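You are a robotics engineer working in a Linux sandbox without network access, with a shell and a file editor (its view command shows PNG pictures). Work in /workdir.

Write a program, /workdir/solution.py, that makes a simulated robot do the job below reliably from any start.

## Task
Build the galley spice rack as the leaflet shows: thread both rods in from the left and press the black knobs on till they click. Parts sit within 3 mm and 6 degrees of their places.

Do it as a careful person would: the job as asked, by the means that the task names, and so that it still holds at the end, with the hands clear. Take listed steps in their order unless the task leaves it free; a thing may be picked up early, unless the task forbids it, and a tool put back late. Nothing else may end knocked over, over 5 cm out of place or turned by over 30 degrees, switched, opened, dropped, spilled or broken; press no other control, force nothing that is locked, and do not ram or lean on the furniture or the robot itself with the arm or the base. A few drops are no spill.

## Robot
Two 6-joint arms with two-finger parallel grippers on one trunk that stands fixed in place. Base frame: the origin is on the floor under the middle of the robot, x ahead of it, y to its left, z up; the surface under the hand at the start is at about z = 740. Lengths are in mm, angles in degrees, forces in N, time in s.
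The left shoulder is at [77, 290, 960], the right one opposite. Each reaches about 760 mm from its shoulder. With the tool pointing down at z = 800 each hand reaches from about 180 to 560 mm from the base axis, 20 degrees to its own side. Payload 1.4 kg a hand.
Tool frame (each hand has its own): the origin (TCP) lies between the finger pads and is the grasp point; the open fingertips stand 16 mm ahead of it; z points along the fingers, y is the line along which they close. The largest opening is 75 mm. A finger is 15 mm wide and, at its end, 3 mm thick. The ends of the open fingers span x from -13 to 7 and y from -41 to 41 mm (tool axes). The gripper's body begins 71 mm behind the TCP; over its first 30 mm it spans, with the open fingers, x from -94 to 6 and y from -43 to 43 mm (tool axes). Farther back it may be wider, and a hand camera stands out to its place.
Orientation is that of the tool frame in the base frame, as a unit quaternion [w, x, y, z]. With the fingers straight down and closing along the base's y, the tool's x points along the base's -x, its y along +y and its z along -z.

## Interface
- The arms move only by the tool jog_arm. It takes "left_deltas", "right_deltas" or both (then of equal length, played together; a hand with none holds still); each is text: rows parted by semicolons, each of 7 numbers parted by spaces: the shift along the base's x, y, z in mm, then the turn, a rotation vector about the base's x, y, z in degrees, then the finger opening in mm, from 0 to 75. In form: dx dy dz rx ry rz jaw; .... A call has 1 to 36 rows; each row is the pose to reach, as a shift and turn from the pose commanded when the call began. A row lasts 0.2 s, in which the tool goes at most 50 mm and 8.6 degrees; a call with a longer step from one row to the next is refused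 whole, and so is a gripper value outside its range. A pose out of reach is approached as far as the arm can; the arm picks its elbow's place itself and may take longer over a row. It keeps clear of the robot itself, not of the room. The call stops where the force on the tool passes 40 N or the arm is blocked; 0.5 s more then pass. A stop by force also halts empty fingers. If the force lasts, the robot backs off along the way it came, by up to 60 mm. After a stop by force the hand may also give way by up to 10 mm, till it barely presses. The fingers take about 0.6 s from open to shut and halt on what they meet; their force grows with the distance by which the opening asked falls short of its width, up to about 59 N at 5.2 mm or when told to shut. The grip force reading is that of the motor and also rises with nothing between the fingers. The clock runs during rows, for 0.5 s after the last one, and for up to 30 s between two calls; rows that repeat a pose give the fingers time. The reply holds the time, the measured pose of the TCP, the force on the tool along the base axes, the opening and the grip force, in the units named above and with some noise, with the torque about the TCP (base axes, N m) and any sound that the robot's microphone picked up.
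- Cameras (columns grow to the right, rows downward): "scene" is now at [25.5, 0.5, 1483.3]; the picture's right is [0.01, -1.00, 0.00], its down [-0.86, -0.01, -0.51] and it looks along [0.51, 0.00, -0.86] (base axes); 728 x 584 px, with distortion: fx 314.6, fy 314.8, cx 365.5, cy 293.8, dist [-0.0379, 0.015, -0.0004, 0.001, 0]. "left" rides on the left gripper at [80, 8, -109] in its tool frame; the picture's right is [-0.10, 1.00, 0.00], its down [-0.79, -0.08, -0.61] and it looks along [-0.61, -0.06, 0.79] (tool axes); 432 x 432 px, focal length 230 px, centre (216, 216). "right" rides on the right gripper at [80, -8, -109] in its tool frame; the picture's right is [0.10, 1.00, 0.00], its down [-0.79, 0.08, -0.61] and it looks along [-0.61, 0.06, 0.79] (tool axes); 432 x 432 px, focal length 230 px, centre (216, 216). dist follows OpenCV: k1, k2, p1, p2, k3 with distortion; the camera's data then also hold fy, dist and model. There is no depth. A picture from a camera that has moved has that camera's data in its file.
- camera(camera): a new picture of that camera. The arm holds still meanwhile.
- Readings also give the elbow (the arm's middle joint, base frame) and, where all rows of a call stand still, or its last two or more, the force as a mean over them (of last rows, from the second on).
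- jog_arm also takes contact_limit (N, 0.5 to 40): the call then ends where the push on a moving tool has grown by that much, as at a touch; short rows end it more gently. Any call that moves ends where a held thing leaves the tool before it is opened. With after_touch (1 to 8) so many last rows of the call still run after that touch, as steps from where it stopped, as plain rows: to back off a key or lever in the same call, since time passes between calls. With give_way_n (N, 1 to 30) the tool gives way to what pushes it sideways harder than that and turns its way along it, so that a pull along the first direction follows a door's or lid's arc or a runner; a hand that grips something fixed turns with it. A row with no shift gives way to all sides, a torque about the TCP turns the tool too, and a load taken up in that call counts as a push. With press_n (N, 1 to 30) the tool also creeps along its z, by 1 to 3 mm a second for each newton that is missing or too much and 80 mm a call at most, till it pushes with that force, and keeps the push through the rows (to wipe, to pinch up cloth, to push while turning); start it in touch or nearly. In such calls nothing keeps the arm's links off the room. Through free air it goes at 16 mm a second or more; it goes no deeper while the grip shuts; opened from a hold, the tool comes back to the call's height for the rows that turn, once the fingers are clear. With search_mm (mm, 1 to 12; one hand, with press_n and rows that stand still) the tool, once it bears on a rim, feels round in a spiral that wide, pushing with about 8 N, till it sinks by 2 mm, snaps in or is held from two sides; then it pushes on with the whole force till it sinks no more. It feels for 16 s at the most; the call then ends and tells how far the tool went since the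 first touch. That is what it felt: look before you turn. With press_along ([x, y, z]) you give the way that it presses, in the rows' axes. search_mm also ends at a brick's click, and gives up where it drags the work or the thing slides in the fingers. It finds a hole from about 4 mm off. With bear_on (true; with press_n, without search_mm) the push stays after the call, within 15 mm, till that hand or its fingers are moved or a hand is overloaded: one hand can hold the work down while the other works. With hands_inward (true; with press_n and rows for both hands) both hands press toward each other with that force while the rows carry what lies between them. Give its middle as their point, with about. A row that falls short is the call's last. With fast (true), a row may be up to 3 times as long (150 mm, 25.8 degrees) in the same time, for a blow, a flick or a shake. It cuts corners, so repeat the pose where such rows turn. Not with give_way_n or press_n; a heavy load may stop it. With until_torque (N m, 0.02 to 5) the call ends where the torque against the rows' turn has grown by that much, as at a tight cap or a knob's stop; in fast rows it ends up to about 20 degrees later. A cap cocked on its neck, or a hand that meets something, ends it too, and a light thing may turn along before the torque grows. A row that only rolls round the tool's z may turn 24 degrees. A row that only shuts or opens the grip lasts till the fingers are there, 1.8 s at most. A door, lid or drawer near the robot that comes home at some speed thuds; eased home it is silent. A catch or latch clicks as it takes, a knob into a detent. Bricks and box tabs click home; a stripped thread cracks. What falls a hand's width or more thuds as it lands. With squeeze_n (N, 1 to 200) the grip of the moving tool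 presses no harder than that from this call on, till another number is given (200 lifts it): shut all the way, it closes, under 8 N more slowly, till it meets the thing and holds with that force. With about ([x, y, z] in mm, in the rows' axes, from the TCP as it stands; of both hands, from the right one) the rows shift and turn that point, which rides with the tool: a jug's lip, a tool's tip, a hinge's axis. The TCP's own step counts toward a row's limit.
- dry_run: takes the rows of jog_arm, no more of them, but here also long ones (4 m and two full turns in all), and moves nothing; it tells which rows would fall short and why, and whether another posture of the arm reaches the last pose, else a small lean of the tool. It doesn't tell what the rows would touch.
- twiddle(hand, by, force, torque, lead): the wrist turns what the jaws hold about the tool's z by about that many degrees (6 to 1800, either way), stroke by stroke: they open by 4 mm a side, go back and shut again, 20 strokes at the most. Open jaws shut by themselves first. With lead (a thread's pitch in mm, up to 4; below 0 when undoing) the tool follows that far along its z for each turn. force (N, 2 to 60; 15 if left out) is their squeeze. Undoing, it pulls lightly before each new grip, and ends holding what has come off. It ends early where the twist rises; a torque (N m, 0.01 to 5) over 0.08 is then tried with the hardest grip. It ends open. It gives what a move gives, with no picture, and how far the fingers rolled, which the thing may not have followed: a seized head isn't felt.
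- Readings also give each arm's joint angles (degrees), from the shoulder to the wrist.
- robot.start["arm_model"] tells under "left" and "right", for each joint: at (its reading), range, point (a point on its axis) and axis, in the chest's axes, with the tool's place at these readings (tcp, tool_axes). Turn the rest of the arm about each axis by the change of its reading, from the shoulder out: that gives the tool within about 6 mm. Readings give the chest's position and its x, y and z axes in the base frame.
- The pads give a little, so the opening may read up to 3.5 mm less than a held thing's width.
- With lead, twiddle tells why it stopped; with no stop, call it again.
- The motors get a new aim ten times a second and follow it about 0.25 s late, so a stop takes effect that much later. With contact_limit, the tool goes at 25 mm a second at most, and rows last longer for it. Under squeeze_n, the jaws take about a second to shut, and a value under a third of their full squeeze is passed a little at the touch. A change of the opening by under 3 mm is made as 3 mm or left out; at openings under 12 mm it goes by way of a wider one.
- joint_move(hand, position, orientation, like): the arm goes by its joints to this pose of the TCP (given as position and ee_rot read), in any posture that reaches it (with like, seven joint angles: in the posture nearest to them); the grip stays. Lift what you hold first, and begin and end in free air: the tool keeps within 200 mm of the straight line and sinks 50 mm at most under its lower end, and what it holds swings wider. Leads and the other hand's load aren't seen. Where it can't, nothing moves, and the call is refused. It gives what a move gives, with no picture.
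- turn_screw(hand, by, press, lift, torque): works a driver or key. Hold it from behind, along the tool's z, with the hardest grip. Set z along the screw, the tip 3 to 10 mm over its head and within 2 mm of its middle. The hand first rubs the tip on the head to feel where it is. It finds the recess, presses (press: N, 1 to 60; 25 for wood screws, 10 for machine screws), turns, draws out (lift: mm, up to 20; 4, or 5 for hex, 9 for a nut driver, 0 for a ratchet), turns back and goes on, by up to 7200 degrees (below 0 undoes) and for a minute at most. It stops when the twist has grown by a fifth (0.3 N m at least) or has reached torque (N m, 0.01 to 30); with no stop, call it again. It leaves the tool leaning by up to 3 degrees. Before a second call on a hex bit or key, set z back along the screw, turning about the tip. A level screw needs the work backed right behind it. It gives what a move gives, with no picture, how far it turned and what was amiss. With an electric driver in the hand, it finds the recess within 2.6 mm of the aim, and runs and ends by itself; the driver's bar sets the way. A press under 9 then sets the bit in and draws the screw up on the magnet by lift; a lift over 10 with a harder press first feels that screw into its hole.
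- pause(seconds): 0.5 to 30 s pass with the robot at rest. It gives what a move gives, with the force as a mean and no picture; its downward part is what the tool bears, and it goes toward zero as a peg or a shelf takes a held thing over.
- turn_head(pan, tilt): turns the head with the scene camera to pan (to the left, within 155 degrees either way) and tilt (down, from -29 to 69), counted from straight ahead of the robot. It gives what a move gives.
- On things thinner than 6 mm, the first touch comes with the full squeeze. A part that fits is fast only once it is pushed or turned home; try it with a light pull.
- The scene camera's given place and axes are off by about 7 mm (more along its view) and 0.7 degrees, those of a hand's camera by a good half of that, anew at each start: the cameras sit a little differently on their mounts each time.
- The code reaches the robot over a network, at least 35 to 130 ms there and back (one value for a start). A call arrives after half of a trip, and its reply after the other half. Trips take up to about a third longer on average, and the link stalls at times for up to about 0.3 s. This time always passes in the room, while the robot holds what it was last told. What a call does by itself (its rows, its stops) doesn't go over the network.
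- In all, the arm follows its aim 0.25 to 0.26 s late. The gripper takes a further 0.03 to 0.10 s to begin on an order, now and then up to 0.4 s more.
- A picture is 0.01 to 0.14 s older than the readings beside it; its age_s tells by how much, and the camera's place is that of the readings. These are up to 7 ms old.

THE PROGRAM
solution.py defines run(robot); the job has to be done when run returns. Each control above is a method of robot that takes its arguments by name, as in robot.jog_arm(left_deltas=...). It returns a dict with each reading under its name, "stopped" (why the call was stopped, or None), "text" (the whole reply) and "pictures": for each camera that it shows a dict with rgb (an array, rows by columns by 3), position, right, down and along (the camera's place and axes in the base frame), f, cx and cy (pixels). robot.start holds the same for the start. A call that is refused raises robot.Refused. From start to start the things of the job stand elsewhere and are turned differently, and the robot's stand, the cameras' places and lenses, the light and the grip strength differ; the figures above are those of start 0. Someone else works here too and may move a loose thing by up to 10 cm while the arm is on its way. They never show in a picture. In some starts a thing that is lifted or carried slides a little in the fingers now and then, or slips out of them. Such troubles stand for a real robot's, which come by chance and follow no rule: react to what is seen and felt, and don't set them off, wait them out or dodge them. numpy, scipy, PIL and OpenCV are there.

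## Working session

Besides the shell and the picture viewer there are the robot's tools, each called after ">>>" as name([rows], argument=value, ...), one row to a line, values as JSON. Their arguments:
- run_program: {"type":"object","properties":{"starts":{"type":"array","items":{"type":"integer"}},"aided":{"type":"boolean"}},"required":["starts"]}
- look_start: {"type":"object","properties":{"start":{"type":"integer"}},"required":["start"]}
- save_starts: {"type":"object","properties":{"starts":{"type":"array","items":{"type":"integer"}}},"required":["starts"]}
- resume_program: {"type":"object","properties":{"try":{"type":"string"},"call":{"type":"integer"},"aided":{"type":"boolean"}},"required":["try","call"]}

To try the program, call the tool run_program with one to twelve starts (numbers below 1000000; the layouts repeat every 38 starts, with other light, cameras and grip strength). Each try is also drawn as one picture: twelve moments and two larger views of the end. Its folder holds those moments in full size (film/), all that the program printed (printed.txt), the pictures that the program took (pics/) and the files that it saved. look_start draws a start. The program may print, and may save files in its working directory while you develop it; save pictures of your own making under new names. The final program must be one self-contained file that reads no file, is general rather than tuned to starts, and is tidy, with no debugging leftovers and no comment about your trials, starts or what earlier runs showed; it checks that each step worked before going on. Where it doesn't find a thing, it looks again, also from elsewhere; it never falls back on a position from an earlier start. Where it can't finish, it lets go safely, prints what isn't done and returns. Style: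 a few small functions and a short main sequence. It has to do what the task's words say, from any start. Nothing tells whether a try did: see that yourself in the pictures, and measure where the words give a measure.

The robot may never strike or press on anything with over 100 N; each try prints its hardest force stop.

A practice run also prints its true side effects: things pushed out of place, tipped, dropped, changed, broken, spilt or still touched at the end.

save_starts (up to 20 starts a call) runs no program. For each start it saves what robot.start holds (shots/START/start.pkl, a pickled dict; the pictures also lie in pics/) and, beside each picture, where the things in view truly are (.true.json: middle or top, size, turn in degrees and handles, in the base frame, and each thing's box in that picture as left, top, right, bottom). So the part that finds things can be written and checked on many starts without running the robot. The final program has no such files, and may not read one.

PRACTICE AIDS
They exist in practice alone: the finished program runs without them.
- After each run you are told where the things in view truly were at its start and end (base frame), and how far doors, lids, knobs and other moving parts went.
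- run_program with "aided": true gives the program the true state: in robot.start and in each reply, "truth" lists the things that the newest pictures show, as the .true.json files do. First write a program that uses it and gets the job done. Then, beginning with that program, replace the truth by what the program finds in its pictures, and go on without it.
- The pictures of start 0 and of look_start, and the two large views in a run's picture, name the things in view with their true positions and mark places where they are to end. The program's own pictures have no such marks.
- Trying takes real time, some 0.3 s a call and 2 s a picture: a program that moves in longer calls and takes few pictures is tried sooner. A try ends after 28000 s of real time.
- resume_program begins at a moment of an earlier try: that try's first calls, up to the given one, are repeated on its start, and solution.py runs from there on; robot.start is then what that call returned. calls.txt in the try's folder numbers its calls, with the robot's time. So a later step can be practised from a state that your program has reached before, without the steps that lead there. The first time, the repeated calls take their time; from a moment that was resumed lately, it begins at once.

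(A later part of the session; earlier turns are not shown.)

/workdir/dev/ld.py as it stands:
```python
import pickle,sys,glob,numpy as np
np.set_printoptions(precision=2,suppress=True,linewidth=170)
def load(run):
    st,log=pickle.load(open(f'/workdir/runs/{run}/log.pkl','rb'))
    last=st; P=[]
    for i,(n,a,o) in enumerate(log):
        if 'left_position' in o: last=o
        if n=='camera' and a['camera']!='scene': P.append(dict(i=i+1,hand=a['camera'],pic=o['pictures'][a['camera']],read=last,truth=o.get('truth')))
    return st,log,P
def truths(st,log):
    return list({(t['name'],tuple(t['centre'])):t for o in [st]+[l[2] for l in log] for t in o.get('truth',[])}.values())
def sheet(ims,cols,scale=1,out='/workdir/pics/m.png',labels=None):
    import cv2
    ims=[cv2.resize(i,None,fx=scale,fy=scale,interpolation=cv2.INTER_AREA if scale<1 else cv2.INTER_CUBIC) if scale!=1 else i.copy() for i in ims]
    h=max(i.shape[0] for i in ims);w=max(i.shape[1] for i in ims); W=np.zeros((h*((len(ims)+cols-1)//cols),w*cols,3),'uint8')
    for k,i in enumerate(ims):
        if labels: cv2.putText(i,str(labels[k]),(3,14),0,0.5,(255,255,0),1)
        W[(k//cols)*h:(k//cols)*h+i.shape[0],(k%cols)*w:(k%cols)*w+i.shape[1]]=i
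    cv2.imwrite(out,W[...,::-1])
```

```bash
cd /workdir; cat src/c_look.py src/d_belief.py src/e_match.py
```

```text
# ---------------------------------------------------------------- pictures

def pick(image, uv):
    """Values of an image at points (..., 2), between pixels too."""
    flat = uv.reshape(-1, 2).astype(np.float32)
    flat = np.vstack([flat, np.zeros((-len(flat) % 256, 2), np.float32)]).reshape(-1, 256, 2)
    values = cv2.remap(image, flat, None, cv2.INTER_LINEAR, borderMode=cv2.BORDER_REPLICATE)
    return values.reshape(-1, *image.shape[2:])[:uv[..., 0].size].reshape(*uv.shape[:-1], *image.shape[2:])


def blurred(image, sigma):
    return cv2.GaussianBlur(image, (0, 0), sigma)


def slopes(image):
    return [cv2.Sobel(image, cv2.CV_32F, dx, 1 - dx, scale=0.125) for dx in (1, 0)]


def table_tint(rgb):
    """The colour of the bench, which is the commonest one in a picture from above."""
    pixels = blurred(rgb[:190].astype(np.float32), 2).reshape(-1, 3) + 1
    pixels = pixels[pixels.mean(1) > np.percentile(pixels.mean(1), 25)]
    hues = np.log(pixels[:, [0, 2]] / pixels[:, [1]])
    counts, a, b = np.histogram2d(*hues.T, 60, [[-0.6, 0.6]] * 2)
    i, j = np.unravel_index(blurred(counts, 1.5).argmax(), counts.shape)
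    tint = np.median(pixels[np.abs(hues - [a[i] + 0.01, b[j] + 0.01]).max(1) < 0.04], 0)
    return tint / tint.mean()


class Picture:
    """A hand camera's picture with maps of wood, of black things and of edges."""

    def __init__(self, shot, tint):
        self.f, self.centre = shot["f"], np.array([shot["cx"], shot["cy"]]) - 0.5
        self.rgb = (shot["rgb"] / tint).astype(np.float32)
        self.size = np.array(self.rgb.shape[1::-1])
        r, g, b = cv2.split(blurred(self.rgb, 0.7))
        self.light = (r + g + b) / 3
        warmth = (r - b) / (r + b + 12)
        wood = np.clip((warmth - 0.12) / 0.1, 0, 1)
        level = np.percentile(self.light[:200], 65)
        black = np.clip((0.66 - self.light / level) / 0.2, 0, 1) * (1 - wood)
        self.stuff = {"wood": wood, "black": black, "steel": 1 - wood}
        self.maps = {}

    def project(self, camera, points):
        local = (points - camera[:3, 3]) @ camera[:3, :3]
        return self.centre + self.f * local[..., :2] / np.maximum(local[..., 2:], 1)

    def rays(self, camera, uv):
        return np.c_[(uv - self.centre) / self.f, np.ones(len(uv))] @ camera[:3, :3].T

    def edge_map(self, stuff, sigma):
        """Per pixel: the way out of that stuff (2 values) and the lie of edges (2 values)."""
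        if (stuff, sigma) not in self.maps:
            gx, gy = slopes(blurred(self.rgb, 0.7))
            a, b = (gx * gx - gy * gy).mean(2), (2 * gx * gy).mean(2)
            strength = np.hypot(a, b) + (0.035 * (self.light + 20)) ** 2
            lie = [blurred(c / strength, sigma) * np.hypot(sigma, 1.2) * 0.7 for c in (a, b)]
            out = [-c * np.hypot(sigma, 0.6) * 2.5 for c in slopes(blurred(self.stuff[stuff], sigma))]
            self.maps[stuff, sigma] = cv2.merge(out + lie)
        return self.maps[stuff, sigma]

    def merit(self, stuff, sigma, uv, normal, bare):
        """How well points lie on edges; bare ones should also part the stuff from something else."""
        m = pick(self.edge_map(stuff, sigma), uv)
        nx, ny = normal[..., 0], normal[..., 1]
        lie = np.clip(m[..., 2] * (nx * nx - ny * ny) + m[..., 3] * 2 * nx * ny, -0.3, 1)
        out = np.clip(m[..., 0] * nx + m[..., 1] * ny, -0.5, 1)
        inside = ((uv > 0) & (uv < self.size - 1)).all(-1)
        return inside * np.where(bare, 0.7 * out + 0.3 * lie, 0.5 * lie)

    def find_edges(self, stuff, uv, normal, outline, bare, spread):
        """For each point the offset along its normal to the likeliest edge, and that edge's worth."""
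        reach = np.ceil(3 * spread + 2.5)
        steps = np.arange(-reach, reach + 0.1, 0.5)
        at = uv[:, None] + steps[:, None] * normal[:, None]
        along = normal[:, None, ::-1] * [1, -1]
        colour = sum(pick(self.rgb, at + k * along) for k in (-1, 0, 1)) / 3
        colour = (colour[:, :-2] + 2 * colour[:, 1:-1] + colour[:, 2:]) / 4
        slope = np.linalg.norm(colour[:, 2:] - colour[:, :-2], axis=2) / np.sqrt(3)
        steps, made = steps[2:-2], pick(self.stuff[stuff], at)
        before, after = np.pad(made, ((0, 0), (1, 1)), "edge")[:, :-6], np.pad(made, ((0, 0), (1, 1)), "edge")[:, 6:]
        worth = np.tanh(slope / (colour[:, 1:-1].mean(2) + 20) / 0.07)
        worth *= np.where(outline[:, None], before, np.minimum(before, after) if stuff == "wood" else 1)
        worth *= np.where(bare[:, None], 0.25 + 0.75 * np.clip(before - after, 0, 1), 1)
        peak = (slope[:, 1:-1] >= slope[:, :-2]) & (slope[:, 1:-1] > slope[:, 2:])
        score = peak * worth[:, 1:-1] * np.sqrt(slope[:, 1:-1]) * np.exp(-0.5 * (steps[1:-1] / spread) ** 2)
        i, k = np.arange(len(uv)), score.argmax(1) + 1
        a, b, c = slope[i, k - 1], slope[i, k], slope[i, k + 1]
        offset = steps[k] + 0.25 * (c - a) / np.maximum(2 * b - a - c, 1e-6)
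        return np.where(score.max(1) > 0, offset, 0), worth[i, k] * (score.max(1) > 1e-3)


def crossing(eye, targets, planes, margin):
    """Where the lines from the eye (0) to the targets (1) enter and leave a convex block."""
    start = planes[:, :3] @ eye + planes[:, 3] - margin
    rate = (targets - eye) @ planes[:, :3].T
    t = -start / np.where(np.abs(rate) < 1e-9, 1e-9, rate)
    return np.where(rate <= -1e-9, t, 0).max(1), np.where(rate > -1e-9, t, np.inf).min(1)


def obstructed(eye, targets, placed, beyond=False):
    """Which targets have one of the placed shapes before them (or anywhere on their ray)."""
    hit = np.zeros(len(targets), bool)
    for shape, T, margin in placed:
        back = inv(T)
        local_eye, local = carry(back, eye), carry(back, targets)
        bounds = np.r_[np.c_[np.eye(3), -shape.high], np.c_[-np.eye(3), shape.low]]
        first, last = crossing(local_eye, local, bounds, margin)
        near = np.flatnonzero((first < last) & ~hit & (beyond | (first < 1)))
        for planes, _ in shape.blocks if len(near) else []:
            first, last = crossing(local_eye, local[near], planes, margin)
            hit[near] |= (first < last) & (beyond | (first < 1))
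    return hit


class Edges:
    """The edge points of one placed shape that a camera should see."""

    def __init__(self, picture, camera, shape, T, placed):
        eye = camera[:3, 3]
        sight = carry(inv(T), eye) - shape.points
        front1, front2 = ((face * sight).sum(1) > 0 for face in (shape.face1, shape.face2))
        points = carry(T, shape.points)
        uv = picture.project(camera, points)
        keep = np.where(shape.smooth, front1 != front2, front1 | front2)
        keep &= ((uv > 3) & (uv < picture.size - 4)).all(1) & ((points - eye) @ camera[:3, 2] > 30)
        keep[keep] = ~obstructed(eye, points[keep], placed)
        points, uv, self.outline = points[keep], uv[keep], (front1 != front2)[keep]
        self.points, self.index = points, np.flatnonzero(keep)
        along = picture.project(camera, points + shape.tangents[keep] @ T[:3, :3].T * 0.1) - uv
        span = np.linalg.norm(along, axis=1) + 1e-9
        normal = along[:, ::-1] * [1, -1] / span[:, None]
        outward = picture.project(camera, points + (shape.face1 + shape.face2)[keep] @ T[:3, :3].T * 0.1) - uv
        self.normal = normal * np.where((normal * outward).sum(1) < 0, -1, 1)[:, None]
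        self.weight = np.minimum(span * 10 * shape.lengths[keep] / 4, 1)
        alike = [p for p in placed if p[0].stuff == shape.stuff]
        beside = eye + picture.rays(camera, uv + 2.5 * self.normal)
        self.bare = self.outline & ~obstructed(eye, beside, alike, beyond=True)
        if shape.stuff == "steel":
            self.bare = self.outline & obstructed(eye, beside, [p for p in placed if p[0].stuff == "wood"], True)
        self.crowded = np.zeros(len(uv), bool)
        if len(uv) > 1:
            i, j = cKDTree(uv).query_pairs(4.0, output_type="ndarray").T
            apart = np.abs(((uv[i] - uv[j]) * self.normal[i]).sum(1))
            close = (np.abs((self.normal[i] * self.normal[j]).sum(1)) > 0.96) & (apart < 2.5)
            close &= np.abs(((shape.tangents[keep] @ T[:3, :3].T)[i] * unit(points[i] - points[j])).sum(1)) < 0.95
            self.crowded[i[close]] = self.crowded[j[close]] = True
        self.weight = self.weight * np.where(self.crowded, np.where(self.outline, 0.25, 0.02), 1)


def image_motion(picture, camera, points):
    """How the points move in the picture (n, 2, 6) with a shift and a turn about the base's origin."""
    local = (points - camera[:3, 3]) @ camera[:3, :3]
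    depth = local[:, 2, None, None]
    g = picture.f * (camera[:3, :2].T[None] - local[:, :2, None] / depth * camera[:3, 2]) / depth
    return np.concatenate([g, np.cross(points[:, None], g) * np.pi / 180], 2)


# ---------------------------------------------------------------- what is known, and how well

class Belief:
    """A Kalman filter over the arms' errors and the places of all things."""

    def __init__(self):
        self.P, self.members = np.zeros((0, 0)), []

    def enlist(self, member, sigma):
        member.slot = slice(len(self.P), len(self.P) + len(sigma))
        self.P = block_diag(self.P, np.diag(np.square(sigma)))
        self.members.append(member)

    def between(self, a, b):
        """How b moves against a (None: the room), in b's axes, with each error."""
        return np.linalg.solve(twists(b.pose), b.motion() - (a.motion() if a else 0))

    def spread(self, a, b):
        J = self.between(a, b)
        return J @ self.P @ J.T

    def fuse(self, a, b, seen, information):
        """Takes in that b was seen at this pose in a's frame."""
        total = np.zeros(len(self.P))
        for _ in range(3):
            J = self.between(a, b)
            miss = step_of(inv(b.pose) @ (a.pose if a else np.eye(4)) @ seen)
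            gain = self.P @ J.T @ np.linalg.solve(np.eye(6) + information @ J @ self.P @ J.T, information)
            step = gain @ (miss + J @ total) - total
            total += step
            for member in self.members:
                member.correct(step[member.slot])
        self.P = self.P - gain @ J @ self.P
        self.P = (self.P + self.P.T) / 2

    def fade(self, slot, keep, noise):
        """Keeps a share of what is known about some errors and adds new noise (a covariance) to them."""
        self.P[slot] *= keep
        self.P[:, slot] *= keep
        self.P[slot, slot] += noise


class Body:
    """A rigid thing that lies in the room or rides on another body or on a hand."""

    def __init__(self, belief, name, shape, local, sigma, parent=None):
        self.belief, self.name, self.shape = belief, name, shape
        self.local, self.parent = local, parent
        self.found = False
        belief.enlist(self, sigma)

    @property
    def located(self):
        return self.parent.located if self.parent else self.found

    @property
    def pose(self):
        return self.parent.pose @ self.local if self.parent else self.local

    @property
    def middle(self):
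        return carry(self.pose, self.shape.middle)

    def motion(self):
        J = self.parent.motion() if self.parent else np.zeros((6, len(self.belief.P)))
        J[:, self.slot] = twists(self.pose)
        return J

    def correct(self, step):
        self.local = self.local @ nudge(step)

    def rides_on(self, other):
        return self is other or (self.parent is not None and self.parent.rides_on(other))

    def attach(self, parent):
        """Stays where it is but moves with this parent from now on."""
        change = np.eye(len(self.belief.P))
        change[self.slot] = self.belief.between(parent, self)
        self.belief.P = change @ self.belief.P @ change.T
        self.local, self.parent = inv(parent.pose) @ self.pose if parent else self.pose, parent

    def loosen(self, sigma, axes=np.eye(4), keep=1.0):
        """Allows for shifts along and turns about the axes of a frame that is given in the body's own."""
        A = twists(axes) * sigma
        self.belief.fade(self.slot, keep, A @ A.T)

    def put(self, local, sigma, parent=None, axes=np.eye(4)):
        self.local, self.parent = local, parent
        self.loosen(sigma, axes, keep=0)


JOINT_DOUBT = np.r_[[2, 2, 2, 3, 2, 3.5], [6, 4, 3, 0.4, 1, 0], [0, 0.05, 0.15, 0.3, 0.3, 0.3]]
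SLOP = np.array([0.4, 0.4, 0.4, 0.1, 0.1, 0.1])


class Linkage:
    """An arm's true pose from its motors' angles, with errors that the pictures bring to light:
    the joints' zeros, the arm's footing, the joints' give under weight and a little slop."""

    located = True

    def __init__(self, belief, side):
        self.belief, self.side = belief, side
        self.errors, self.q = np.zeros(24), np.zeros(6)
        self.shoulder = shift(60, 300 * side, 920)
        belief.enlist(self, np.r_[JOINT_DOUBT, SLOP])
        self.correct(0)

    def correct(self, step):
        self.errors = self.errors + step
        self.zeros, footing, self.give, slop = self.errors.reshape(4, 6)
        self.footing, self.slop = self.shoulder @ nudge(footing) @ inv(self.shoulder), nudge(slop)
        self.torques = weight_torques(chain(self.side, self.q + self.zeros))
        self.frames = self.footing @ chain(self.side, self.q + self.zeros + self.give * self.torques)
        self.pose = self.frames[-1] @ self.slop

    def rides_on(self, other):
        return self is other

    def turn_to(self, q):
        keep = np.exp(-np.abs(q - self.q).max() / 25)
        self.belief.fade(slice(self.slot.stop - 6, self.slot.stop), keep, np.diag(SLOP ** 2) * (1 - keep ** 2))
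        self.q = q
        self.correct(np.r_[np.zeros(18), self.errors[18:] * (keep - 1)])

    def joint_twists(self):
        return np.array([twists(F)[:, 3:] @ axis for F, axis in zip(self.frames, AXES)]).T

    def motion(self):
        J, joints = np.zeros((6, len(self.belief.P))), self.joint_twists()
        J[:, self.slot] = np.c_[joints, twists(self.shoulder), joints * self.torques, twists(self.pose)]
        return J

    def motors(self, T, exact=True):
        """The motors' angles that bring the tool to a true pose, or None."""
        q = joints_for(self.side, inv(self.footing) @ T @ inv(self.slop))
        if q is not None:
            return q - self.zeros - self.give * (weight_torques(chain(self.side, q)) if exact else self.torques)

    def leeway(self, T):
        """Degrees left to the nearest joint limit or to the stretched elbow; below 0 is out of reach."""
        q = self.motors(T, exact=False)
        return -99.0 if q is None else min((q - LOWEST).min(), (HIGHEST - q).min())


# ---------------------------------------------------------------- matching shapes to a picture

OUTLINE_BIAS = {"wood": -0.19, "black": -0.3, "steel": 0.0}
RANDOM = np.random.default_rng(0)


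class View:
    """The edge points of a rigid group of shapes as a camera should see them, and how they move with it."""

    def __init__(self, picture, camera, T, group, others):
        self.picture, self.camera, self.T, self.stuff = picture, camera, T, group[0][0].stuff
        placed = [(shape, T @ local, -0.3) for shape, local in group]
        parts = [Edges(picture, camera, shape, pose, placed + others) for shape, pose, _ in placed
                 if shape.stuff == self.stuff]
        self.points, self.normal, self.weight, self.outline, self.bare = (
            np.concatenate([getattr(part, key) for part in parts])
            for key in ("points", "normal", "weight", "outline", "bare"))
        self.uv = picture.project(camera, self.points)
        self.motion = image_motion(picture, camera, self.points) @ twists(T)
        self.across = np.einsum("ni,nij->nj", self.normal, self.motion)
        self.amount = self.weight.sum()

    def blur(self, spread):
        """By how many pixels each point may be off its edge."""
        return np.sqrt(np.einsum("ni,ij,nj->n", self.across, spread, self.across).clip(0))

    def sample(self, n):
        return np.searchsorted(self.weight.cumsum(), (np.arange(n) + 0.5) / n * self.amount)

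    def rough_step(self, spread, start):
        """Tries many poses round the start, ever nearer together, and gives the step to the best."""
        k = self.sample(160)
        size, precision = np.percentile(self.blur(spread)[k], 80), np.linalg.pinv(spread, 1e-10)
        mean, scatter = -start, spread * 1.5
        for sigma, n in [stage for stage in ((5, 3000), (3, 1200), (2, 500)) if stage[0] < size + 1] + [(1.2, 400)]:
            steps = RANDOM.multivariate_normal(mean, scatter, n, check_valid="ignore")
            uv = self.uv[k] + np.moveaxis(self.motion[k] @ steps.T, 2, 0)
            score = self.picture.merit(self.stuff, sigma, uv, self.normal[k], self.bare[k]).mean(1)
            score -= 0.006 * np.einsum("ni,ij,nj->n", steps + start, precision, steps + start)
            best = steps[np.argsort(-score)[:15]]
            mean, scatter = best[:4].mean(0), np.cov(best.T) * 0.7 + scatter * 0.02
        return mean

    def fine_step(self, spread, start, reaches):
        """Least squares on the nearest edges: the step, its information and the share of edges found."""
        step = np.zeros(6)
        for reach in reaches:
            uv = self.uv + self.motion @ step + self.normal * (self.outline * OUTLINE_BIAS[self.stuff])[:, None]
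            miss, worth = self.picture.find_edges(self.stuff, uv, self.normal, self.outline, self.bare, reach)
            weight = self.weight * worth / (1 + (2 * miss / reach) ** 2)
            information = self.across.T @ (self.across * weight[:, None]) * 2
            pull = self.across.T @ (weight * miss) * 2 + information @ (start + step)
            step = np.linalg.solve(np.eye(6) + spread @ information, spread @ pull) - start
        found = worth * np.exp(-0.5 * (miss / 0.7) ** 2)
        return step, information, np.average(found, weights=self.weight * np.where(self.outline, 1, 0.4))


def match(picture, camera, T, group, others, spread):
    """Fits a group near pose T. Gives pose, information, quality and amount of edges; None if not in view."""
    pose = T
    for stage in range(3):
        view, start = View(picture, camera, pose, group, others), step_of(inv(T) @ pose)
        if view.amount < 6:
            return None
        if stage == 0:
            blur = np.percentile(view.blur(spread)[view.sample(50)], 80)
        if blur > (0.8, 5, np.inf)[stage]:
            step = view.rough_step(spread if stage == 0 else spread * 0.1, start * 0)
        else:
            step, information, quality = view.fine_step(spread, start, (2, 1.5, 1.2) if blur > 0.8 else (1.2, 1, 1))
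        pose = pose @ nudge(step)
    return pose, information, quality, view.amount


def floored(information, sigma):
    """The information that is left when errors of this size lie on top of what was measured."""
    return np.linalg.solve(np.eye(6) + information * np.square(sigma), information)
```

```bash
cd /workdir; cat src/f_world.py src/g_hand.py
```

```text
# ---------------------------------------------------------------- the things on the bench

GOOD_MATCH = {"wood": 0.45, "black": 0.45, "steel": 0.3}
FLOOR = np.array([0.15, 0.15, 0.15, 0.1, 0.1, 0.1])
ON_BENCH = np.array([40, 40, 0.1, 0.05, 0.05, 25])


def level_axes(pose, point):
    """The room's axes at a point of a body, in the body's frame."""
    return inv(pose) @ shift(carry(pose, point))


class World(Belief):
    def __init__(self):
        super().__init__()
        self.bodies = []

    def add(self, name, shape, local=np.eye(4), sigma=np.zeros(6), parent=None):
        self.bodies.append(Body(self, name, shape, local, sigma, parent))
        return self.bodies[-1]

    def known(self):
        return [body for body in self.bodies if body.located]

    def family(self, lead):
        return [body for body in self.bodies if body.rides_on(lead)]

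    def scene(self, group):
        """The group's shapes relative to its first body, and all the other shapes as they stand."""
        return ([(body.shape, inv(group[0].pose) @ body.pose) for body in group],
                [(body.shape, body.pose, 1.5 if body.name == "gripper" else -0.3)
                 for body in self.known() if body not in group])

    def check(self, picture, camera, group, floor):
        """Matches a group where it is expected. True if it is there, False if not, None if it can't be seen."""
        lead = group[0]
        fit = match(picture, camera.pose, lead.pose, *self.scene(group), self.spread(camera, lead))
        if fit is None:
            return None
        pose, information, quality, amount = fit
        LOG.append((lead.name, len(group), quality, amount, step_of(inv(lead.pose) @ pose)))
        if quality < GOOD_MATCH[lead.shape.stuff]:
            return False
        self.fuse(camera, lead, inv(camera.pose) @ pose, floored(information, floor))
        return True

    def observe(self, picture, camera, bodies):
        """Brings the belief up to date with a picture, beginning with what shows best."""
        views = {body: View(picture, camera.pose, body.pose, *self.scene([body])) for body in bodies}
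        shown = sorted((body for body in bodies if views[body].amount > 6), key=lambda body: -views[body].amount)
        for body in shown:
            family = self.family(body)
            if len(family) > 1 and np.median(views[body].blur(self.spread(camera, body))) > 1.5:
                self.check(picture, camera, [body] + [b for b in family if b is not body], FLOOR * 8)
        return {body: self.check(picture, camera, [body], FLOOR) for body in shown}

    def guesses(self, picture, camera, group, rest, yaws, area):
        """Scored poses for a group that rests like this, at the spots where the picture shows its stuff."""
        shapes, others = self.scene(group)
        stuff, eye, middle = shapes[0][0].stuff, camera[:3, 3], carry(rest, shapes[0][0].middle)
        uv = np.argwhere(blurred(picture.stuff[stuff], 2.5)[::2, ::2] > 0.3)[:, ::-1] * 2.0
        rays = picture.rays(camera, uv)
        rays = rays[rays[:, 2] < -0.3]
        spots = np.unique(np.round((eye + rays * (middle[2] - eye[2]) / rays[:, 2:])[:, :2] / 5), axis=0) * 5
        spots = np.c_[spots, np.full(len(spots), middle[2])][area(spots)]
        spots = spots[~obstructed(eye, spots, others)]
        cells = np.round(spots / 110)
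        for cell, yaw in itertools.product(np.unique(cells, axis=0), yaws):
            near = spots[(cells == cell).all(1)]
            pose = shift(near.mean(0)) @ turn(0, 0, yaw) @ shift(-middle) @ rest
            view = View(picture, camera, pose, shapes, [])
            if view.amount > 6:
                k = view.sample(100)
                uv = picture.project(camera, view.points[k] + (near - near.mean(0))[:, None])
                score = picture.merit(stuff, 2.5, uv, view.normal[k], view.bare[k]).mean(1)
                yield score.max(), shift(near[score.argmax()] - near.mean(0)) @ pose

    def shows(self, picture, camera, points):
        """Whether most of the points are in the picture and not behind a gripper."""
        uv = picture.project(camera.pose, points)
        grippers = [(body.shape, body.pose, 0) for body in self.bodies if body.name == "gripper"]
        return np.mean(((uv > 0) & (uv < picture.size)).all(1) & ~obstructed(camera.pose[:3, 3], points, grippers)) > 0.7

    def search(self, picture, camera, lead, rests, yaws, area):
        """Looks for a body (with what rides on it) all over an area of the bench."""
        group = [lead] + [body for body in self.family(lead) if body is not lead]
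        guesses = [g for rest in rests for g in self.guesses(picture, camera.pose, group, rest, yaws, area)]
        fits = []
        for _, pose in sorted(guesses, key=lambda g: -g[0])[:8]:
            if not self.shows(picture, camera, carry(pose, lead.shape.corners)):
                continue
            lead.put(pose, ON_BENCH, axes=level_axes(pose, lead.shape.middle))
            sight = unit(lead.middle - camera.pose[:3, 3])
            rough = block_diag((np.eye(3) - np.outer(sight, sight)) / 4 ** 2, np.diag([0, 0, 1 / 7 ** 2]))
            A = np.linalg.inv(twists(level_axes(pose, lead.shape.middle)))
            spread = np.linalg.inv(np.linalg.inv(self.spread(camera, lead)) + A.T @ rough @ A)
            fit = match(picture, camera.pose, pose, *self.scene(group), spread)
            if fit:
                fits.append((fit[2] * fit[3] / (fit[3] + 10), pose, fit))
        LOG.append(('search', lead.name, [(round(f[0], 2), round(f[2][2], 2), round(f[2][3])) for f in fits]))
        _, pose, fit = max(fits, key=lambda f: f[0], default=(0, None, None))
        lead.found = fit is not None and fit[2] > GOOD_MATCH[lead.shape.stuff] + 0.1
        if lead.found:
            lead.put(pose, ON_BENCH, axes=level_axes(pose, lead.shape.middle))
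            self.fuse(camera, lead, inv(camera.pose) @ fit[0], floored(fit[1], FLOOR * 8))
        return lead.found
LOG = []


# ---------------------------------------------------------------- keeping clear

def distances(points, shape):
    """For each point how far it is from a shape at least; below 0 inside."""
    return np.min([(points @ planes[:, :3].T + planes[:, 3]).max(1) for planes, _ in shape.blocks], 0)


def separation(movers, things, enough=40.0):
    """The least distance between two lists of placed shapes, up to what is enough."""
    least = enough
    for (a, A), (b, B) in itertools.product(movers, things):
        relative = inv(B) @ A
        corners = carry(relative, a.corners)
        if np.maximum(corners.min(0) - b.high, b.low - corners.max(0)).max() < least:
            least = min(least, max(min(distances(carry(relative, a.probes), b).min(),
                                       distances(carry(inv(relative), b.probes), a).min()), -99))
    return least


def line(A, B, step):
    """Poses from A (left out) to B, at most this many mm and half as many degrees apart."""
    way = gap(A, B)
    n = int(max(np.linalg.norm(way[:3]), 2 * np.linalg.norm(way[3:])) / step) + 1
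    return [moved(A, way * k / n) for k in range(1, n + 1)]


def sweep(a, b, step):
    n = int(np.abs(b - a).max() / step) + 1
    return [a + (b - a) * k / n for k in range(1, n + 1)]


# ---------------------------------------------------------------- moving an arm

STIFFNESS = np.array([80, 80, 80, 10, 10, 10]) * np.pi / 180
SHAKE = np.array([0.85, 1.95, -1.6, 1.7, 1.5, 1.35])
FADING = (1, -1, 0.85, -0.75, 0.68, -0.6, 0.5, -0.4, 0)


def drive(paths, speed=1.0, **options):
    """Commands lists of motor angles, one list for each hand. False if the robot stopped on the way."""
    hands, rows = list(paths), []
    last = [hand.aim for hand in hands]
    for angles in zip(*paths.values()):
        ways = [gap(T, chain(hand.side, q)[-1]) for hand, q, T in zip(hands, angles, last)]
        n = int(max(max(np.linalg.norm(w[:3]) / 48, np.linalg.norm(w[3:]) / 8.3) for w in ways) / speed) + 1
        rows += [[moved(T, w * k / n) for T, w in zip(last, ways)] for k in range(1, n + 1)]
        last = rows[-1]
    while rows:
        n = -(-len(rows) // -(-len(rows) // 36))
        while any(np.linalg.norm(gap(hand.aim, T)[3:]) > 170 for row in rows[:n] for hand, T in zip(hands, row)):
            n -= 1
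        texts = {hand.name + "_deltas": ";".join(" ".join(f"{v:.3f}" for v in (*gap(hand.aim, row[k]), hand.jaw))
                                                 for row in rows[:n]) for k, hand in enumerate(hands)}
        reply = hands[0].robot.jog_arm(**texts, **options)
        for hand in (hands[0], hands[0].other):
            hand.take(reply)
        for hand, T in zip(hands, rows[n - 1]):
            hand.aim = hand.reading if reply["stopped"] else T
        if reply["stopped"]:
            for hand in hands:
                hand.wish = hand.q
            return False
        rows = rows[n:]
    return True


class Hand(Linkage):
    """An arm with its gripper and camera. All poses that it is given are true ones."""

    def __init__(self, robot, world, name):
        super().__init__(world, SIDES[name])
        self.robot, self.world, self.name = robot, world, name
        self.other = self.load = None
        self.gripper = world.add("gripper", None, np.eye(4), [0.3, 0.15, 0.3, 0.1, 0.1, 0.1], self)
        self.take(robot.start)
        self.aim, self.wish, self.jaw = self.reading, self.q, self.width
        self.bias = np.array([0, -0.2, -0.2, 0, 0, 0])
        shot = robot.start["pictures"][name]
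        mount = inv(self.reading) @ frame(shot["right"], shot["down"], shot["along"], shot["position"])
        self.camera = Body(world, "camera", CAMERA, nudge(step_of(mount)), [3, 3, 6, 0.45, 0.45, 0.45], self)
        self.tint = table_tint(shot["rgb"])

    def take(self, reply):
        w, *v = reply[self.name + "_ee_rot"]
        self.reading = shift(reply[self.name + "_position"])
        self.reading[:3, :3] = Rotation.from_quat([*v, w]).as_matrix()
        self.width, self.reply = reply[self.name + "_gripper_width"], reply
        self.gripper.shape = gripper_shape(round(self.width))
        self.turn_to(joints_for(self.side, self.reading))

    def angles(self, T):
        q = self.motors(T)
        if q is None:
            raise Trouble(f"a pose is beyond the {self.name} arm's reach")
        return q

    def frames_at(self, q):
        return self.footing @ chain(self.side, q + self.zeros + self.give * self.torques)

    @property
    def goal(self):
        """The true pose that was last aimed at."""
        return self.frames_at(self.wish)[-1] @ self.slop

    def parts(self, q, jaw=None, load=True):
        frames = self.frames_at(q)
        parts = [(gripper_shape(round(self.width if jaw is None else jaw)), frames[6]),
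                 (CAMERA, frames[6] @ self.camera.local), (WRIST, frames[3]), (FOREARM, frames[2])]
        held = self.world.family(self.load) if load and self.load else []
        return parts + [(body.shape, frames[6] @ inv(self.pose) @ body.pose) for body in held]

    def obstacles(self, ignore=()):
        things = [(body.shape, body.pose) for body in self.world.known()
                  if body not in ignore and not body.rides_on(self) and body is not self.other.gripper]
        return things + self.other.parts(self.other.q, load=False) + self.world.fixtures

    def clearance(self, T, things, jaw=None, margin=3):
        """How far the arm would be from the things at this pose; far below 0 if it is out of reach."""
        return separation(self.parts(self.motors(T, False), jaw), things) if self.leeway(T) > margin else -99

    def route(self, goal):
        """A way through joint space that keeps clear of everything, or None."""
        things, start = self.obstacles(), self.wish
        ends = [separation(self.parts(q), things) for q in (start, goal)]
        neutral = np.array([0, -10, 0, 70, 0, 0])
        lifts = [lambda q: q, lambda q: q + [0, -4, -6, 10, 0, 0], lambda q: q + [0, -10, -10, 20, 0, 0],
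                 lambda q: q + (neutral - q) * [0, 0.5, 0.5, 0.5, 0, 0], lambda q: q + (neutral - q) * [0, 1, 1, 1, 1, 0]]
        vias = [[lifts[i](start), lifts[j](goal)] for i, j in sorted(itertools.product(range(5), repeat=2), key=sum)]
        vias += [[start + RANDOM.normal(0, 15, 6), goal + RANDOM.normal(0, 15, 6)] for _ in range(60)]
        for via in vias:
            stops = [start, *np.clip(via, LOWEST + 2, HIGHEST - 2), goal]
            path = [q for a, b in zip(stops, stops[1:]) if (a != b).any() for q in sweep(a, b, 3)]
            needs = [min(22, *(c - 2 + 0.6 * np.abs(q - end).max() for c, end in zip(ends, (start, goal)))) for q in path]
            if all(separation(self.parts(path[k]), things, 23) > needs[k] for k in RANDOM.permutation(len(path))):
                return path or [goal]

    def run(self, path, speed=1.0, fade=FADING):
        """Follows motor angles, then shakes the joints' friction off."""
        self.wish = path[-1]
        return drive({self: [q + self.bias for q in path + [path[-1] + SHAKE * f for f in fade]]}, speed)

    def travel(self, T, jaw=None):
        """Goes to a pose through free air."""
        self.jaw = self.jaw if jaw is None else jaw
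        path = self.route(self.angles(T))
        if path is None:
            raise Trouble(f"the {self.name} arm finds no clear way")
        if not self.run(path[::-2][::-1], 0.6 if self.load else 0.9):
            raise Trouble(f"the {self.name} arm was stopped on its way")
        self.bias = self.bias + 0.5 * np.clip(self.wish - self.q, -1.5, 1.5)

    def poise(self, T, tolerance=0.8):
        """Makes a small move in free air, until the tool is where it should be."""
        for _ in range(4):
            self.run([self.angles(P) for P in line(self.goal, T, 15)], 0.5)
            miss = gap(self.pose, T)
            if np.linalg.norm(miss[:3]) < tolerance and np.linalg.norm(miss[3:]) < tolerance / 2:
                break
            self.bias = self.bias + 0.6 * np.clip(self.wish - self.q, -1.5, 1.5)

    def lean(self, force):
        """By how much the joints must be commanded past their places to push with this force at the TCP."""
        return self.joint_twists().T @ np.r_[force, np.cross(self.pose[:3, 3], force) * np.pi / 180] * 0.18 / np.pi / STIFFNESS

    def creep(self, T, step=2.0, hum=0.7, force=np.zeros(3)):
        """Goes slowly along a line with the joints trembling, so that the arm gives way like a soft spring."""
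        path = [self.angles(P) for P in line(self.goal, T, step)]
        path += [path[-1]] * (3 + len(path) % 2)
        self.wish = path[-1]
        shakes = [hum * (-1) ** k for k in range(len(path))] + [-0.62, 0.55, -0.45, 0]
        path += [path[-1]] * 4
        push = self.lean(force)
        return drive({self: [q + self.bias + SHAKE * f + push * min(1, (k + 1) / 4)
                             for k, (q, f) in enumerate(zip(path, shakes))]})

    def grip(self, jaw, **options):
        self.jaw = jaw
        drive({self: [joints_for(self.side, self.aim)] * 3}, **options)
        return self.width

    def look(self):
        """Takes a picture. Tells for each body in view whether it is where it was thought to be."""
        self.picture = Picture(self.robot.camera(camera=self.name)["pictures"][self.name], self.tint)
        bodies = [body for body in self.world.known() if body.name != "gripper"]
        if self.width > 70 and not self.load:
            self.world.check(self.picture, self.camera, [self.gripper], FLOOR * 2)
        return self.world.observe(self.picture, self.camera, bodies)

    def vantages(self, target, ranges, count=400):
        """Clear poses from which the camera has a point in the free part of its picture."""
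        things, mount = self.obstacles(), self.camera.local
        for _ in range(count):
            T = hand_down([0, 0, 0], RANDOM.uniform(-120, 120) - 25 * self.side, RANDOM.uniform(-25, 50), RANDOM.uniform(-35, 35))
            sight = (T @ mount)[:3, :3] @ unit([RANDOM.uniform(-0.15, 0.15), -0.48, 1])
            T[:3, 3] = target - sight * RANDOM.uniform(*ranges) - T[:3, :3] @ mount[:3, 3]
            if sight[2] < -0.35 and self.clearance(T, things, margin=6) > 25:
                yield T
```

```bash
cd /workdir; cat src/h_survey.py dev/dv.py dev/e1.py dev/e2.py dev/e3.py dev/ov.py
```

```text
# ---------------------------------------------------------------- finding the things

def slab(*ranges):
    return Shape("").box(*ranges).done(), np.eye(4)


def leaflets(foot):
    """They stand behind the parts and lean back."""
    return Shape("").box((0, 300), (-900, 900), (0, 300)).done(), shift(foot, 0, TABLE) @ turn(0, 24, 0)


BENCH = slab((100, 1000), (-900, 900), (600, TABLE))
ROBOT = [slab((-200, 150), (-460, 460), (850, 892)), slab((-100, 70), (-70, 70), (850, 1600))]


def around(centre, radius):
    return lambda spots: np.linalg.norm(spots[:, :2] - centre[:2], axis=1) < radius


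def rests(shape):
    """The ways in which a thing lies on the bench."""
    return [standing(0, 0, 0, TABLE + (9.4 if shape is KNOB else 0))]


class Workshop:
    """The robot's two hands and the things of the job."""

    def __init__(self, robot):
        self.world = world = World()
        self.left, self.right = self.hands = [Hand(robot, world, name) for name in SIDES]
        self.left.other, self.right.other = self.right, self.left
        world.fixtures = [slab((100, 1000), (-900, 900), (600, 850)), leaflets(630), *ROBOT]
        self.base = world.add("base", BASE)
        self.holders = [world.add(*named) for named in (("upright holder", UPRIGHT_HOLDER),
                                                        ("board holder", BOARD_HOLDER), ("rod rest", ROD_REST))]
        self.uprights = [world.add("upright", UPRIGHT, shift(x, 7, 23), [0.7, 0.7, 0.3, 0.4, 1, 0.7], self.holders[0])
                         for x in (-52, 0, 52)]
        self.board = world.add("back board", BOARD, shift(0, 0, 6), [1.5, 0.7, 0.3, 1.5, 0.2, 0.5], self.holders[1])
        self.rods = [world.add("rod", ROD, shift(0, y, 21), [3, 0.7, 0.3, 0, 0.2, 0.4], self.holders[2]) for y in (-24, 24)]
        self.knobs = [world.add("knob", KNOB) for _ in range(2)]


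def park(hand):
    hand.travel(hand_down([240, 370 * hand.side, 1010]), jaw=None if hand.load else 75)


def view(hand, target, ranges, merit, among=12):
    """Goes to the best of some vantage points and looks."""
    poses = list(itertools.islice(hand.vantages(np.asarray(target, float), ranges), among))
    for T in sorted(poses, key=merit, reverse=True)[:3]:
        if hand.route(hand.angles(T)):
            hand.travel(T)
            return hand.look()
    raise Trouble(f"the {hand.name} camera can't get a view")


def steepness(hand, target):
    return lambda T: unit((T @ hand.camera.local)[:3, 3] - target)[2]


def novelty(hand, body):
    """How unsure the camera's place would be at a pose."""
    def merit(T):
        saved = hand.q
        hand.q = hand.angles(T)
        hand.correct(0)
        spread = hand.world.spread(hand.camera, body)
        hand.q = saved
        hand.correct(0)
        return np.sqrt(np.diag(spread) @ [1, 1, 1, 9, 9, 9])
    return merit


def find(hand, body, centre, radius, yaws=range(0, 360, 12)):
    """Searches the bench round a point, from one place after another, and confirms the find from a second place."""
    for attempt in range(7):
        aside = turn(0, 0, 120 * attempt)[:3, 0] * radius * (0.5 if attempt > 1 else 0)
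        target = np.r_[centre[:2], TABLE + 20] + aside
        view(hand, target, (260, 340) if body.shape is KNOB else (330, 420), steepness(hand, target))
        if hand.world.search(hand.picture, hand.camera, body, rests(body.shape), yaws, around(centre, radius)):
            eye = unit(hand.camera.pose[:3, 3] - body.middle)
            if view(hand, body.middle, (230, 330), lambda T: -abs(unit((T @ hand.camera.local)[:3, 3] - body.middle) @ eye - 0.88)).get(body):
                return
            body.found = False
    raise Trouble(f"the {body.name} was not found")


def calibrate(hand, body):
    """Looks at a body from all sorts of postures, which brings out the arm's errors."""
    for _ in range(5):
        view(hand, body.middle, (240, 380), novelty(hand, body))


def survey(shop):
    left, right = shop.hands
    for hand in shop.hands:
        park(hand)
    find(right, shop.base, np.array([390, -50]), 260)
    calibrate(right, shop.base)
    find(right, shop.holders[2], np.array([620, -190]), 230, range(-150, -29, 12))
    for knob in shop.knobs:
        find(right, knob, np.array([440, -240]), 250, range(0, 180, 20))
    park(right)
    calibrate(left, shop.base)
    find(left, shop.holders[0], np.array([420, 160]), 230)
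    find(left, shop.holders[1], np.array([600, 120]), 240, range(-180, 0, 12))
    park(left)
    farthest = max(carry(body.pose, body.shape.corners)[:, 0].max() for body in shop.world.known() if body.name != "gripper")
    shop.world.fixtures = [BENCH, leaflets(farthest + 10), *ROBOT]


# ================================================================ development harness
import pickle, time, sys, os, traceback
np.set_printoptions(precision=2,suppress=True,linewidth=170)
class Rec:
    def __init__(s,r): s.r=r; s.start=r.start; s.log=[]; s.Refused=r.Refused; s.truth={}; s.n0=0
    def __getstate__(s): return {'n0':s.n0+len(s.log)}
    def __setstate__(s,d): s.__dict__.update(d)
    def __getattr__(s,n):
        f=getattr(s.r,n)
        def g(**k):
            o=f(**k); s.log.append((n,k,o))
            if o.get('stopped'): print('   STOP',s.n,n,o['stopped'])
            for l in o['text'].split('\n'):
                if 'sound' in l or 'hear' in l or 'click' in l or 'thud' in l: print('   SOUND',s.n,l)
            return o
        return g
    @property
    def n(s): return s.n0+len(s.log)
    def save(s): open('n0','w').write(str(s.n0)); pickle.dump((s.start,s.log),open('log.pkl','wb'))
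def overlay(rgb,pic,C,W,s=2):
    im=cv2.resize(rgb,None,fx=s,fy=s,interpolation=cv2.INTER_CUBIC)
    for b in W.known():
        v=View(pic,C,b.pose,*W.scene([b]))
        for p,ba,o in zip((v.uv+.5)*s-.5,v.bare,v.outline): cv2.circle(im,(int(round(p[0]*8)),int(round(p[1]*8))),5,(0,255,0) if ba else (0,255,255) if o else (255,0,255),-1,cv2.LINE_AA,3)
    return im
_look=Hand.look
def look(s,*a,**k):
    flush(); o=_look(s,*a,**k); os.makedirs('ov',exist_ok=True)
    print(f'  look {s.robot.n} {s.name[0]}',end=' '); flush(True)
    cv2.imwrite(f'ov/{s.robot.n:03d}.jpg',overlay(s.robot.log[-1][2]['pictures'][s.name]['rgb'],s.picture,s.camera.pose,s.world)[:700,:,::-1],[1,92])
    return o
Hand.look=look
def flush(force=False):
    if LOG or force: print(' '.join(f'{l[0][:9]}{"*" if l[1]>1 else ""}:{l[2]:.2f}/{l[3]:.0f}/{np.linalg.norm(l[4][:3]):.1f}' if l[0]!='search' else f'    search {l[1]}{l[2][:4]}' for l in LOG).replace('np.float64',''))
    del LOG[:]
SHAPES={k:v for k,v in globals().items() if isinstance(v,Shape)}
class Pk(pickle.Pickler):
    def persistent_id(s,o):
        if isinstance(o,Shape):
            for k,v in SHAPES.items():
                if v is o: return ('S',k)
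        if isinstance(o,Picture): return ('N',None)
        if isinstance(o,type) and o.__name__ in ('Workshop','World','Hand','Body','Rec','Shape'): return ('S',o.__name__)
class Up(pickle.Unpickler):
    def persistent_load(s,p): return globals()[p[1]] if p[0]=='S' else None
def checkpoint(shop,name):
    flush(); print(f'== {name} at call {shop.left.robot.n} t={shop.left.reply["t"]} cpu={time.process_time():.0f}')
    for h in shop.hands: h.reply={k:v for k,v in h.reply.items() if k!='pictures'}
    Pk(open(f'ck_{name}.pkl','wb')).dump(shop)
def restore(robot,path):
    shop=Up(open(path,'rb')).load(); n0=shop.left.robot.n0; robot.n0=n0
    for h in shop.hands: h.robot=robot
    return shop
def show(T): return np.r_[T[:3,3],rotvec(T)]
def truth(shop,name):
    o=shop.left.robot.camera(camera='scene'); return [(t['centre'],t['yaw'],t['tilt']) for t in o.get('truth',[]) if name in t['name']]
def run(robot):
    robot=Rec(robot)
    try: main(robot)
    except Exception: flush(); print(traceback.format_exc())
    finally: flush(); robot.save()
def main(robot):
    shop=Workshop(robot); survey(shop); checkpoint(shop,'survey')
    tr=list({(t['name'],tuple(t['centre'])):t for o in [l[2] for l in robot.log] for t in o.get('truth',[])}.values())
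    for h in shop.hands: print(h.errors[:18],h.bias)
    for b in shop.world.known():
        if b.name=='gripper' or not tr: continue
        t=min(tr,key=lambda t:np.linalg.norm(b.middle-t['centre'])); print(b.name,t['name'],b.middle-t['centre'],round(wrap(heading(b.pose)-t['yaw']),1))
def main(robot):
    shop=restore(robot,'/workdir/runs/011_start0/ck_survey.pkl'); L,R=shop.hands; b=shop.base; h=R
    def st(tag): print(tag,robot.n,'tool in base',show(inv(b.pose)@h.pose@turn(0,180,0)),'w',h.width,h.reply[h.name+'_grip_force'],'dq',h.wish-h.q,'miss',gap(h.pose,h.goal))
    G=max((hand_down([0,0,25],y) for y in (90,-90)),key=lambda G:h.leeway(b.pose@G))
    h.travel(b.pose@shift(0,0,40)@G,0); h.look(); h.poise(b.pose@shift(0,0,14)@G); st('above'); h.look(); h.poise(b.pose@shift(0,0,14)@G); st('above')
    for z in (4,0,-4,-8):
        h.creep(b.pose@shift(0,0,z)@G); st(f'down{z}')
    h.look()
    h.grip(20); st('open'); h.look()
    h.creep(b.pose@shift(0,0,40)@G); st('up'); print(truth(shop,'base')); robot.camera(camera=h.name)
    robot.pause(seconds=10); print(truth(shop,'base'))
    h.run([h.angles(P) for P in line(h.goal,b.pose@shift(0,0,40)@turn(0,0,40)@G,10)],.5); st('turned');print(truth(shop,'base'))
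    h.creep(b.pose@shift(0,0,-2)@turn(0,0,40)@G); st('down'); h.grip(0); st('shut'); h.creep(shift(0,0,30)@h.goal); print(truth(shop,'base'))
def main(robot):
    shop=Workshop(robot)
    for h in shop.hands: park(h)
    for r,z,p in ((230,950,10),(350,900,15),(470,900,20)):
        Q={h:h.angles(hand_down([60+r,(300+10)*h.side,z],0,p)) for h in shop.hands}
        def go(ds): drive({h:[Q[h]+d for d in ds] for h in shop.hands}); return [Q[h]+ds[-1]-h.q for h in shop.hands]
        S=np.array([1,1,-1,1,1,1.])
        drive({h:sweep(h.q,Q[h],5) for h in shop.hands}); go([S*-4]*2)
        a=np.array([go([S*-2,S*0]),go([S*2,S*4])]).mean(0); b=np.array([go([S*2,S*0]),go([S*-2,S*-4])]).mean(0)
        print('r',r,'tau',shop.left.torques,'\n  F',*((a-b)/2*S),'\n  bias',*((a+b)/2))
        if r==350: continue
        for name,fade in (('std',FADING),('x1.4',[1.4*f for f in FADING]),('slow',np.repeat([1,-.9,.8,-.7,.6,-.5,.4,0],2)),('long',[1.5*.92**k*(-1)**k for k in range(18)]+[0])):
            o=[]
            for s in (1,-1): o.append(go([S*3*s]*2+[SHAKE*f for f in fade]))
            o=np.array(o); print('   ',name,'mean',*o.mean(0),'half',*((o[0]-o[1])/2*S))
import sys,glob; sys.path.insert(0,'/workdir/dev')
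from ld import *
import cv2
run=sorted(glob.glob(f'/workdir/runs/{sys.argv[1]}*'))[-1]; sc=float(sys.argv[2]); I=sys.argv[3:]
ims=[]
for i in I:
    raw=i.endswith('r'); n=int(i.rstrip('r'))
    if raw:
        st,log=pickle.load(open(run+'/log.pkl','rb')); n0=int(open(run+'/n0').read()) if glob.glob(run+'/n0') else 0
        ims.append(cv2.resize(list(log[n-1-n0][2]['pictures'].values())[0]['rgb'],None,fx=2,fy=2,interpolation=cv2.INTER_CUBIC)[:620])
    else: ims.append(cv2.imread(f'{run}/ov/{n:03d}.jpg')[:620,:,::-1])
sheet(ims,2 if sc>.7 else 3,sc,labels=I)
```

View /workdir/start0/pics/000_scene.png

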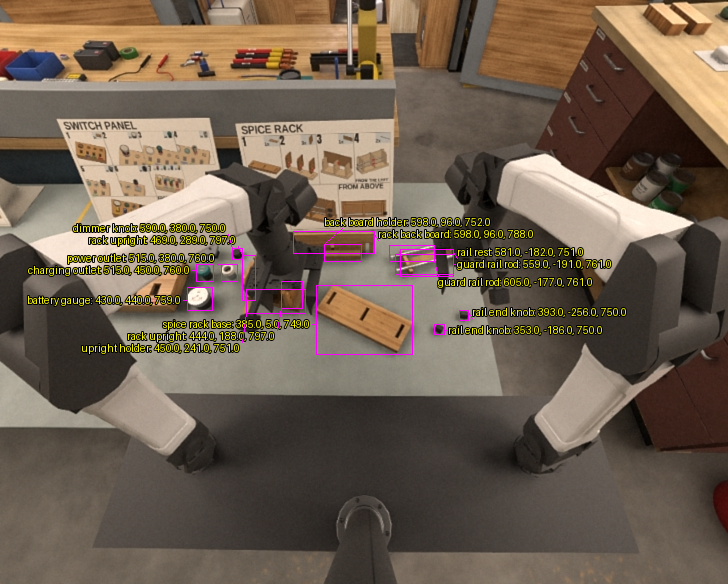

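```bash
cd /workdir; ls pics | head -50; ls runs; ls runs/012_start0; cat dev/plotlay.py; python3 -c "
import pickle
L=pickle.load(open('dev/layouts.pkl','rb'))
print(type(L)); 
x=L[0]
for t in (x if isinstance(x,list) else x.values()): print(t)
"
```

```text
a.png
all.png
b.png
lay0.png
lay20.png
leaf.png
m.png
002_start1
004_start4
005_start4
006_start5
007_start5
008_start4
010_start16
010_start4
010_start9
011_start0
012_start0
013_start0
013_start1
013_start2
calls.txt
film
film.png
log.pkl
n0
ov
pics
printed.txt
solution.py
import sys; sys.path.insert(0,'/workdir/dev')
from ld import *
import cv2
L=pickle.load(open('/workdir/dev/layouts.pkl','rb'))
S=0.36
def px(p): return (int((480-p[1])*S*16),int((800-p[0])*S*16))
def rect(im,c,sz,yaw,col,th=1):
    a=np.radians(yaw); R=np.array([[np.cos(a),-np.sin(a)],[np.sin(a),np.cos(a)]])
    P=np.array([px(np.array(c[:2])+R@[u*sz[0]/2,v*sz[1]/2]) for u,v in ((-1,-1),(1,-1),(1,1),(-1,1))])
    cv2.polylines(im,[P],True,col,th,cv2.LINE_AA,4); return R
def draw(ts):
    im=np.full((int(700*S),int(960*S),3),255,'uint8'); cv2.rectangle(im,(0,0),im.shape[1::-1],(0,0,0))
    for x in range(100,800,100): cv2.line(im,px((x,480)),px((x,-480)),(225,225,225),1,8,4)
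    for y in range(-400,500,100): cv2.line(im,px((100,y)),px((800,y)),(225,225,225) if y else (150,150,150),1,8,4)
    for t in ts:
        n=t['name']; sz=t['size']
        if 'rod' in n: sz=[227,10]
        R=rect(im,t['centre'],sz,t['yaw'],(200,100,0) if 'base' in n else (0,0,0) if 'knob' in n else (0,0,255) if 'rack' in n or 'rod' in n else (120,120,120))
        if 'base' in n: cv2.line(im,px(t['centre']),px(np.array(t['centre'][:2])+R@[0,44]),(255,0,0),2,8,4)
    return im
if __name__=='__main__':
    a=int(sys.argv[1]); I=list(range(a,min(a+20,38)))
    sheet([draw(L[i]) for i in I],4,labels=None)
    import cv2
    W=cv2.imread('/workdir/pics/m.png')
    for k,i in enumerate(I): cv2.putText(W,str(i),((k%4)*int(960*S)+4,(k//4)*int(700*S)+16),0,.6,(0,0,200),2)
    cv2.imwrite(f'/workdir/pics/lay{a}.png',W)
<class 'dict'>
{'name': 'spice rack base', 'centre': [385.0, 5.0, 749.0], 'size': [236.0, 88.0, 18.0], 'yaw': 62.0, 'tilt': 0, 'foot_top_z': [740.0, 758.0], 'box': [263, 73, 421, 213]}
{'name': 'rack upright', 'centre': [469.0, 289.0, 797.0], 'size': [9.0, 82.0, 101.0], 'yaw': -104.0, 'tilt': 0, 'foot_top_z': [747.0, 848.0]}
{'name': 'rack upright', 'centre': [457.0, 239.0, 797.0], 'size': [9.0, 82.0, 101.0], 'yaw': -104.0, 'tilt': 0, 'foot_top_z': [747.0, 848.0]}
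{'name': 'rack upright', 'centre': [444.0, 188.0, 797.0], 'size': [9.0, 82.0, 101.0], 'yaw': -104.0, 'tilt': 0, 'foot_top_z': [747.0, 848.0], 'box': [418, 209, 432, 234]}
{'name': 'rack back board', 'centre': [598.0, 96.0, 788.0], 'size': [236.0, 7.0, 85.0], 'yaw': -89.0, 'tilt': 0, 'foot_top_z': [746.0, 831.0], 'box': [332, 257, 425, 295]}
{'name': 'guard rail rod', 'centre': [559.0, -191.0, 761.0], 'size': [18.0, 18.0, 227.0], 'yaw': -72.0, 'tilt': 90, 'foot_top_z': [752.0, 770.0], 'box': [147, 221, 262, 244]}
{'name': 'guard rail rod', 'centre': [605.0, -177.0, 761.0], 'size': [18.0, 18.0, 227.0], 'yaw': -72.0, 'tilt': 90, 'foot_top_z': [752.0, 770.0], 'box': [156, 242, 262, 260]}
{'name': 'rail end knob', 'centre': [353.0, -186.0, 750.0], 'size': [19.0, 19.0, 20.0], 'yaw': 58.0, 'tilt': 90, 'foot_top_z': [740.0, 759.0], 'box': [208, 107, 228, 129]}
{'name': 'rail end knob', 'centre': [393.0, -256.0, 750.0], 'size': [19.0, 19.0, 20.0], 'yaw': 80.0, 'tilt': 90, 'foot_top_z': [740.0, 759.0], 'box': [159, 133, 176, 151]}
{'name': 'upright holder', 'centre': [450.0, 241.0, 751.0], 'size': [150.0, 60.0, 23.0], 'yaw': -104.0, 'tilt': 0, 'foot_top_z': [740.0, 763.0], 'box': [410, 181, 432, 213]}
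{'name': 'rail rest', 'centre': [581.0, -182.0, 751.0], 'size': [150.0, 80.0, 22.0], 'yaw': -72.0, 'tilt': 0, 'foot_top_z': [740.0, 762.0], 'box': [165, 215, 250, 261]}
{'name': 'back board holder', 'centre': [598.0, 96.0, 752.0], 'size': [160.0, 50.0, 24.0], 'yaw': -89.0, 'tilt': 0, 'foot_top_z': [740.0, 764.0], 'box': [316, 242, 389, 269]}
{'name': 'power outlet', 'centre': [515.0, 380.0, 760.0], 'size': [33.0, 33.0, 41.0], 'yaw': -90.0, 'tilt': 0, 'foot_top_z': [740.0, 781.0]}
{'name': 'battery gauge', 'centre': [430.0, 440.0, 759.0], 'size': [56.0, 56.0, 39.0], 'yaw': -90.0, 'tilt': 0, 'foot_top_z': [740.0, 779.0]}
{'name': 'charging outlet', 'centre': [515.0, 450.0, 760.0], 'size': [36.0, 36.0, 41.0], 'yaw': -90.0, 'tilt': 0, 'foot_top_z': [740.0, 781.0]}
{'name': 'dimmer knob', 'centre': [590.0, 380.0, 750.0], 'size': [26.0, 26.0, 20.0], 'yaw': -90.0, 'tilt': 0, 'foot_top_z': [740.0, 760.0]}
```

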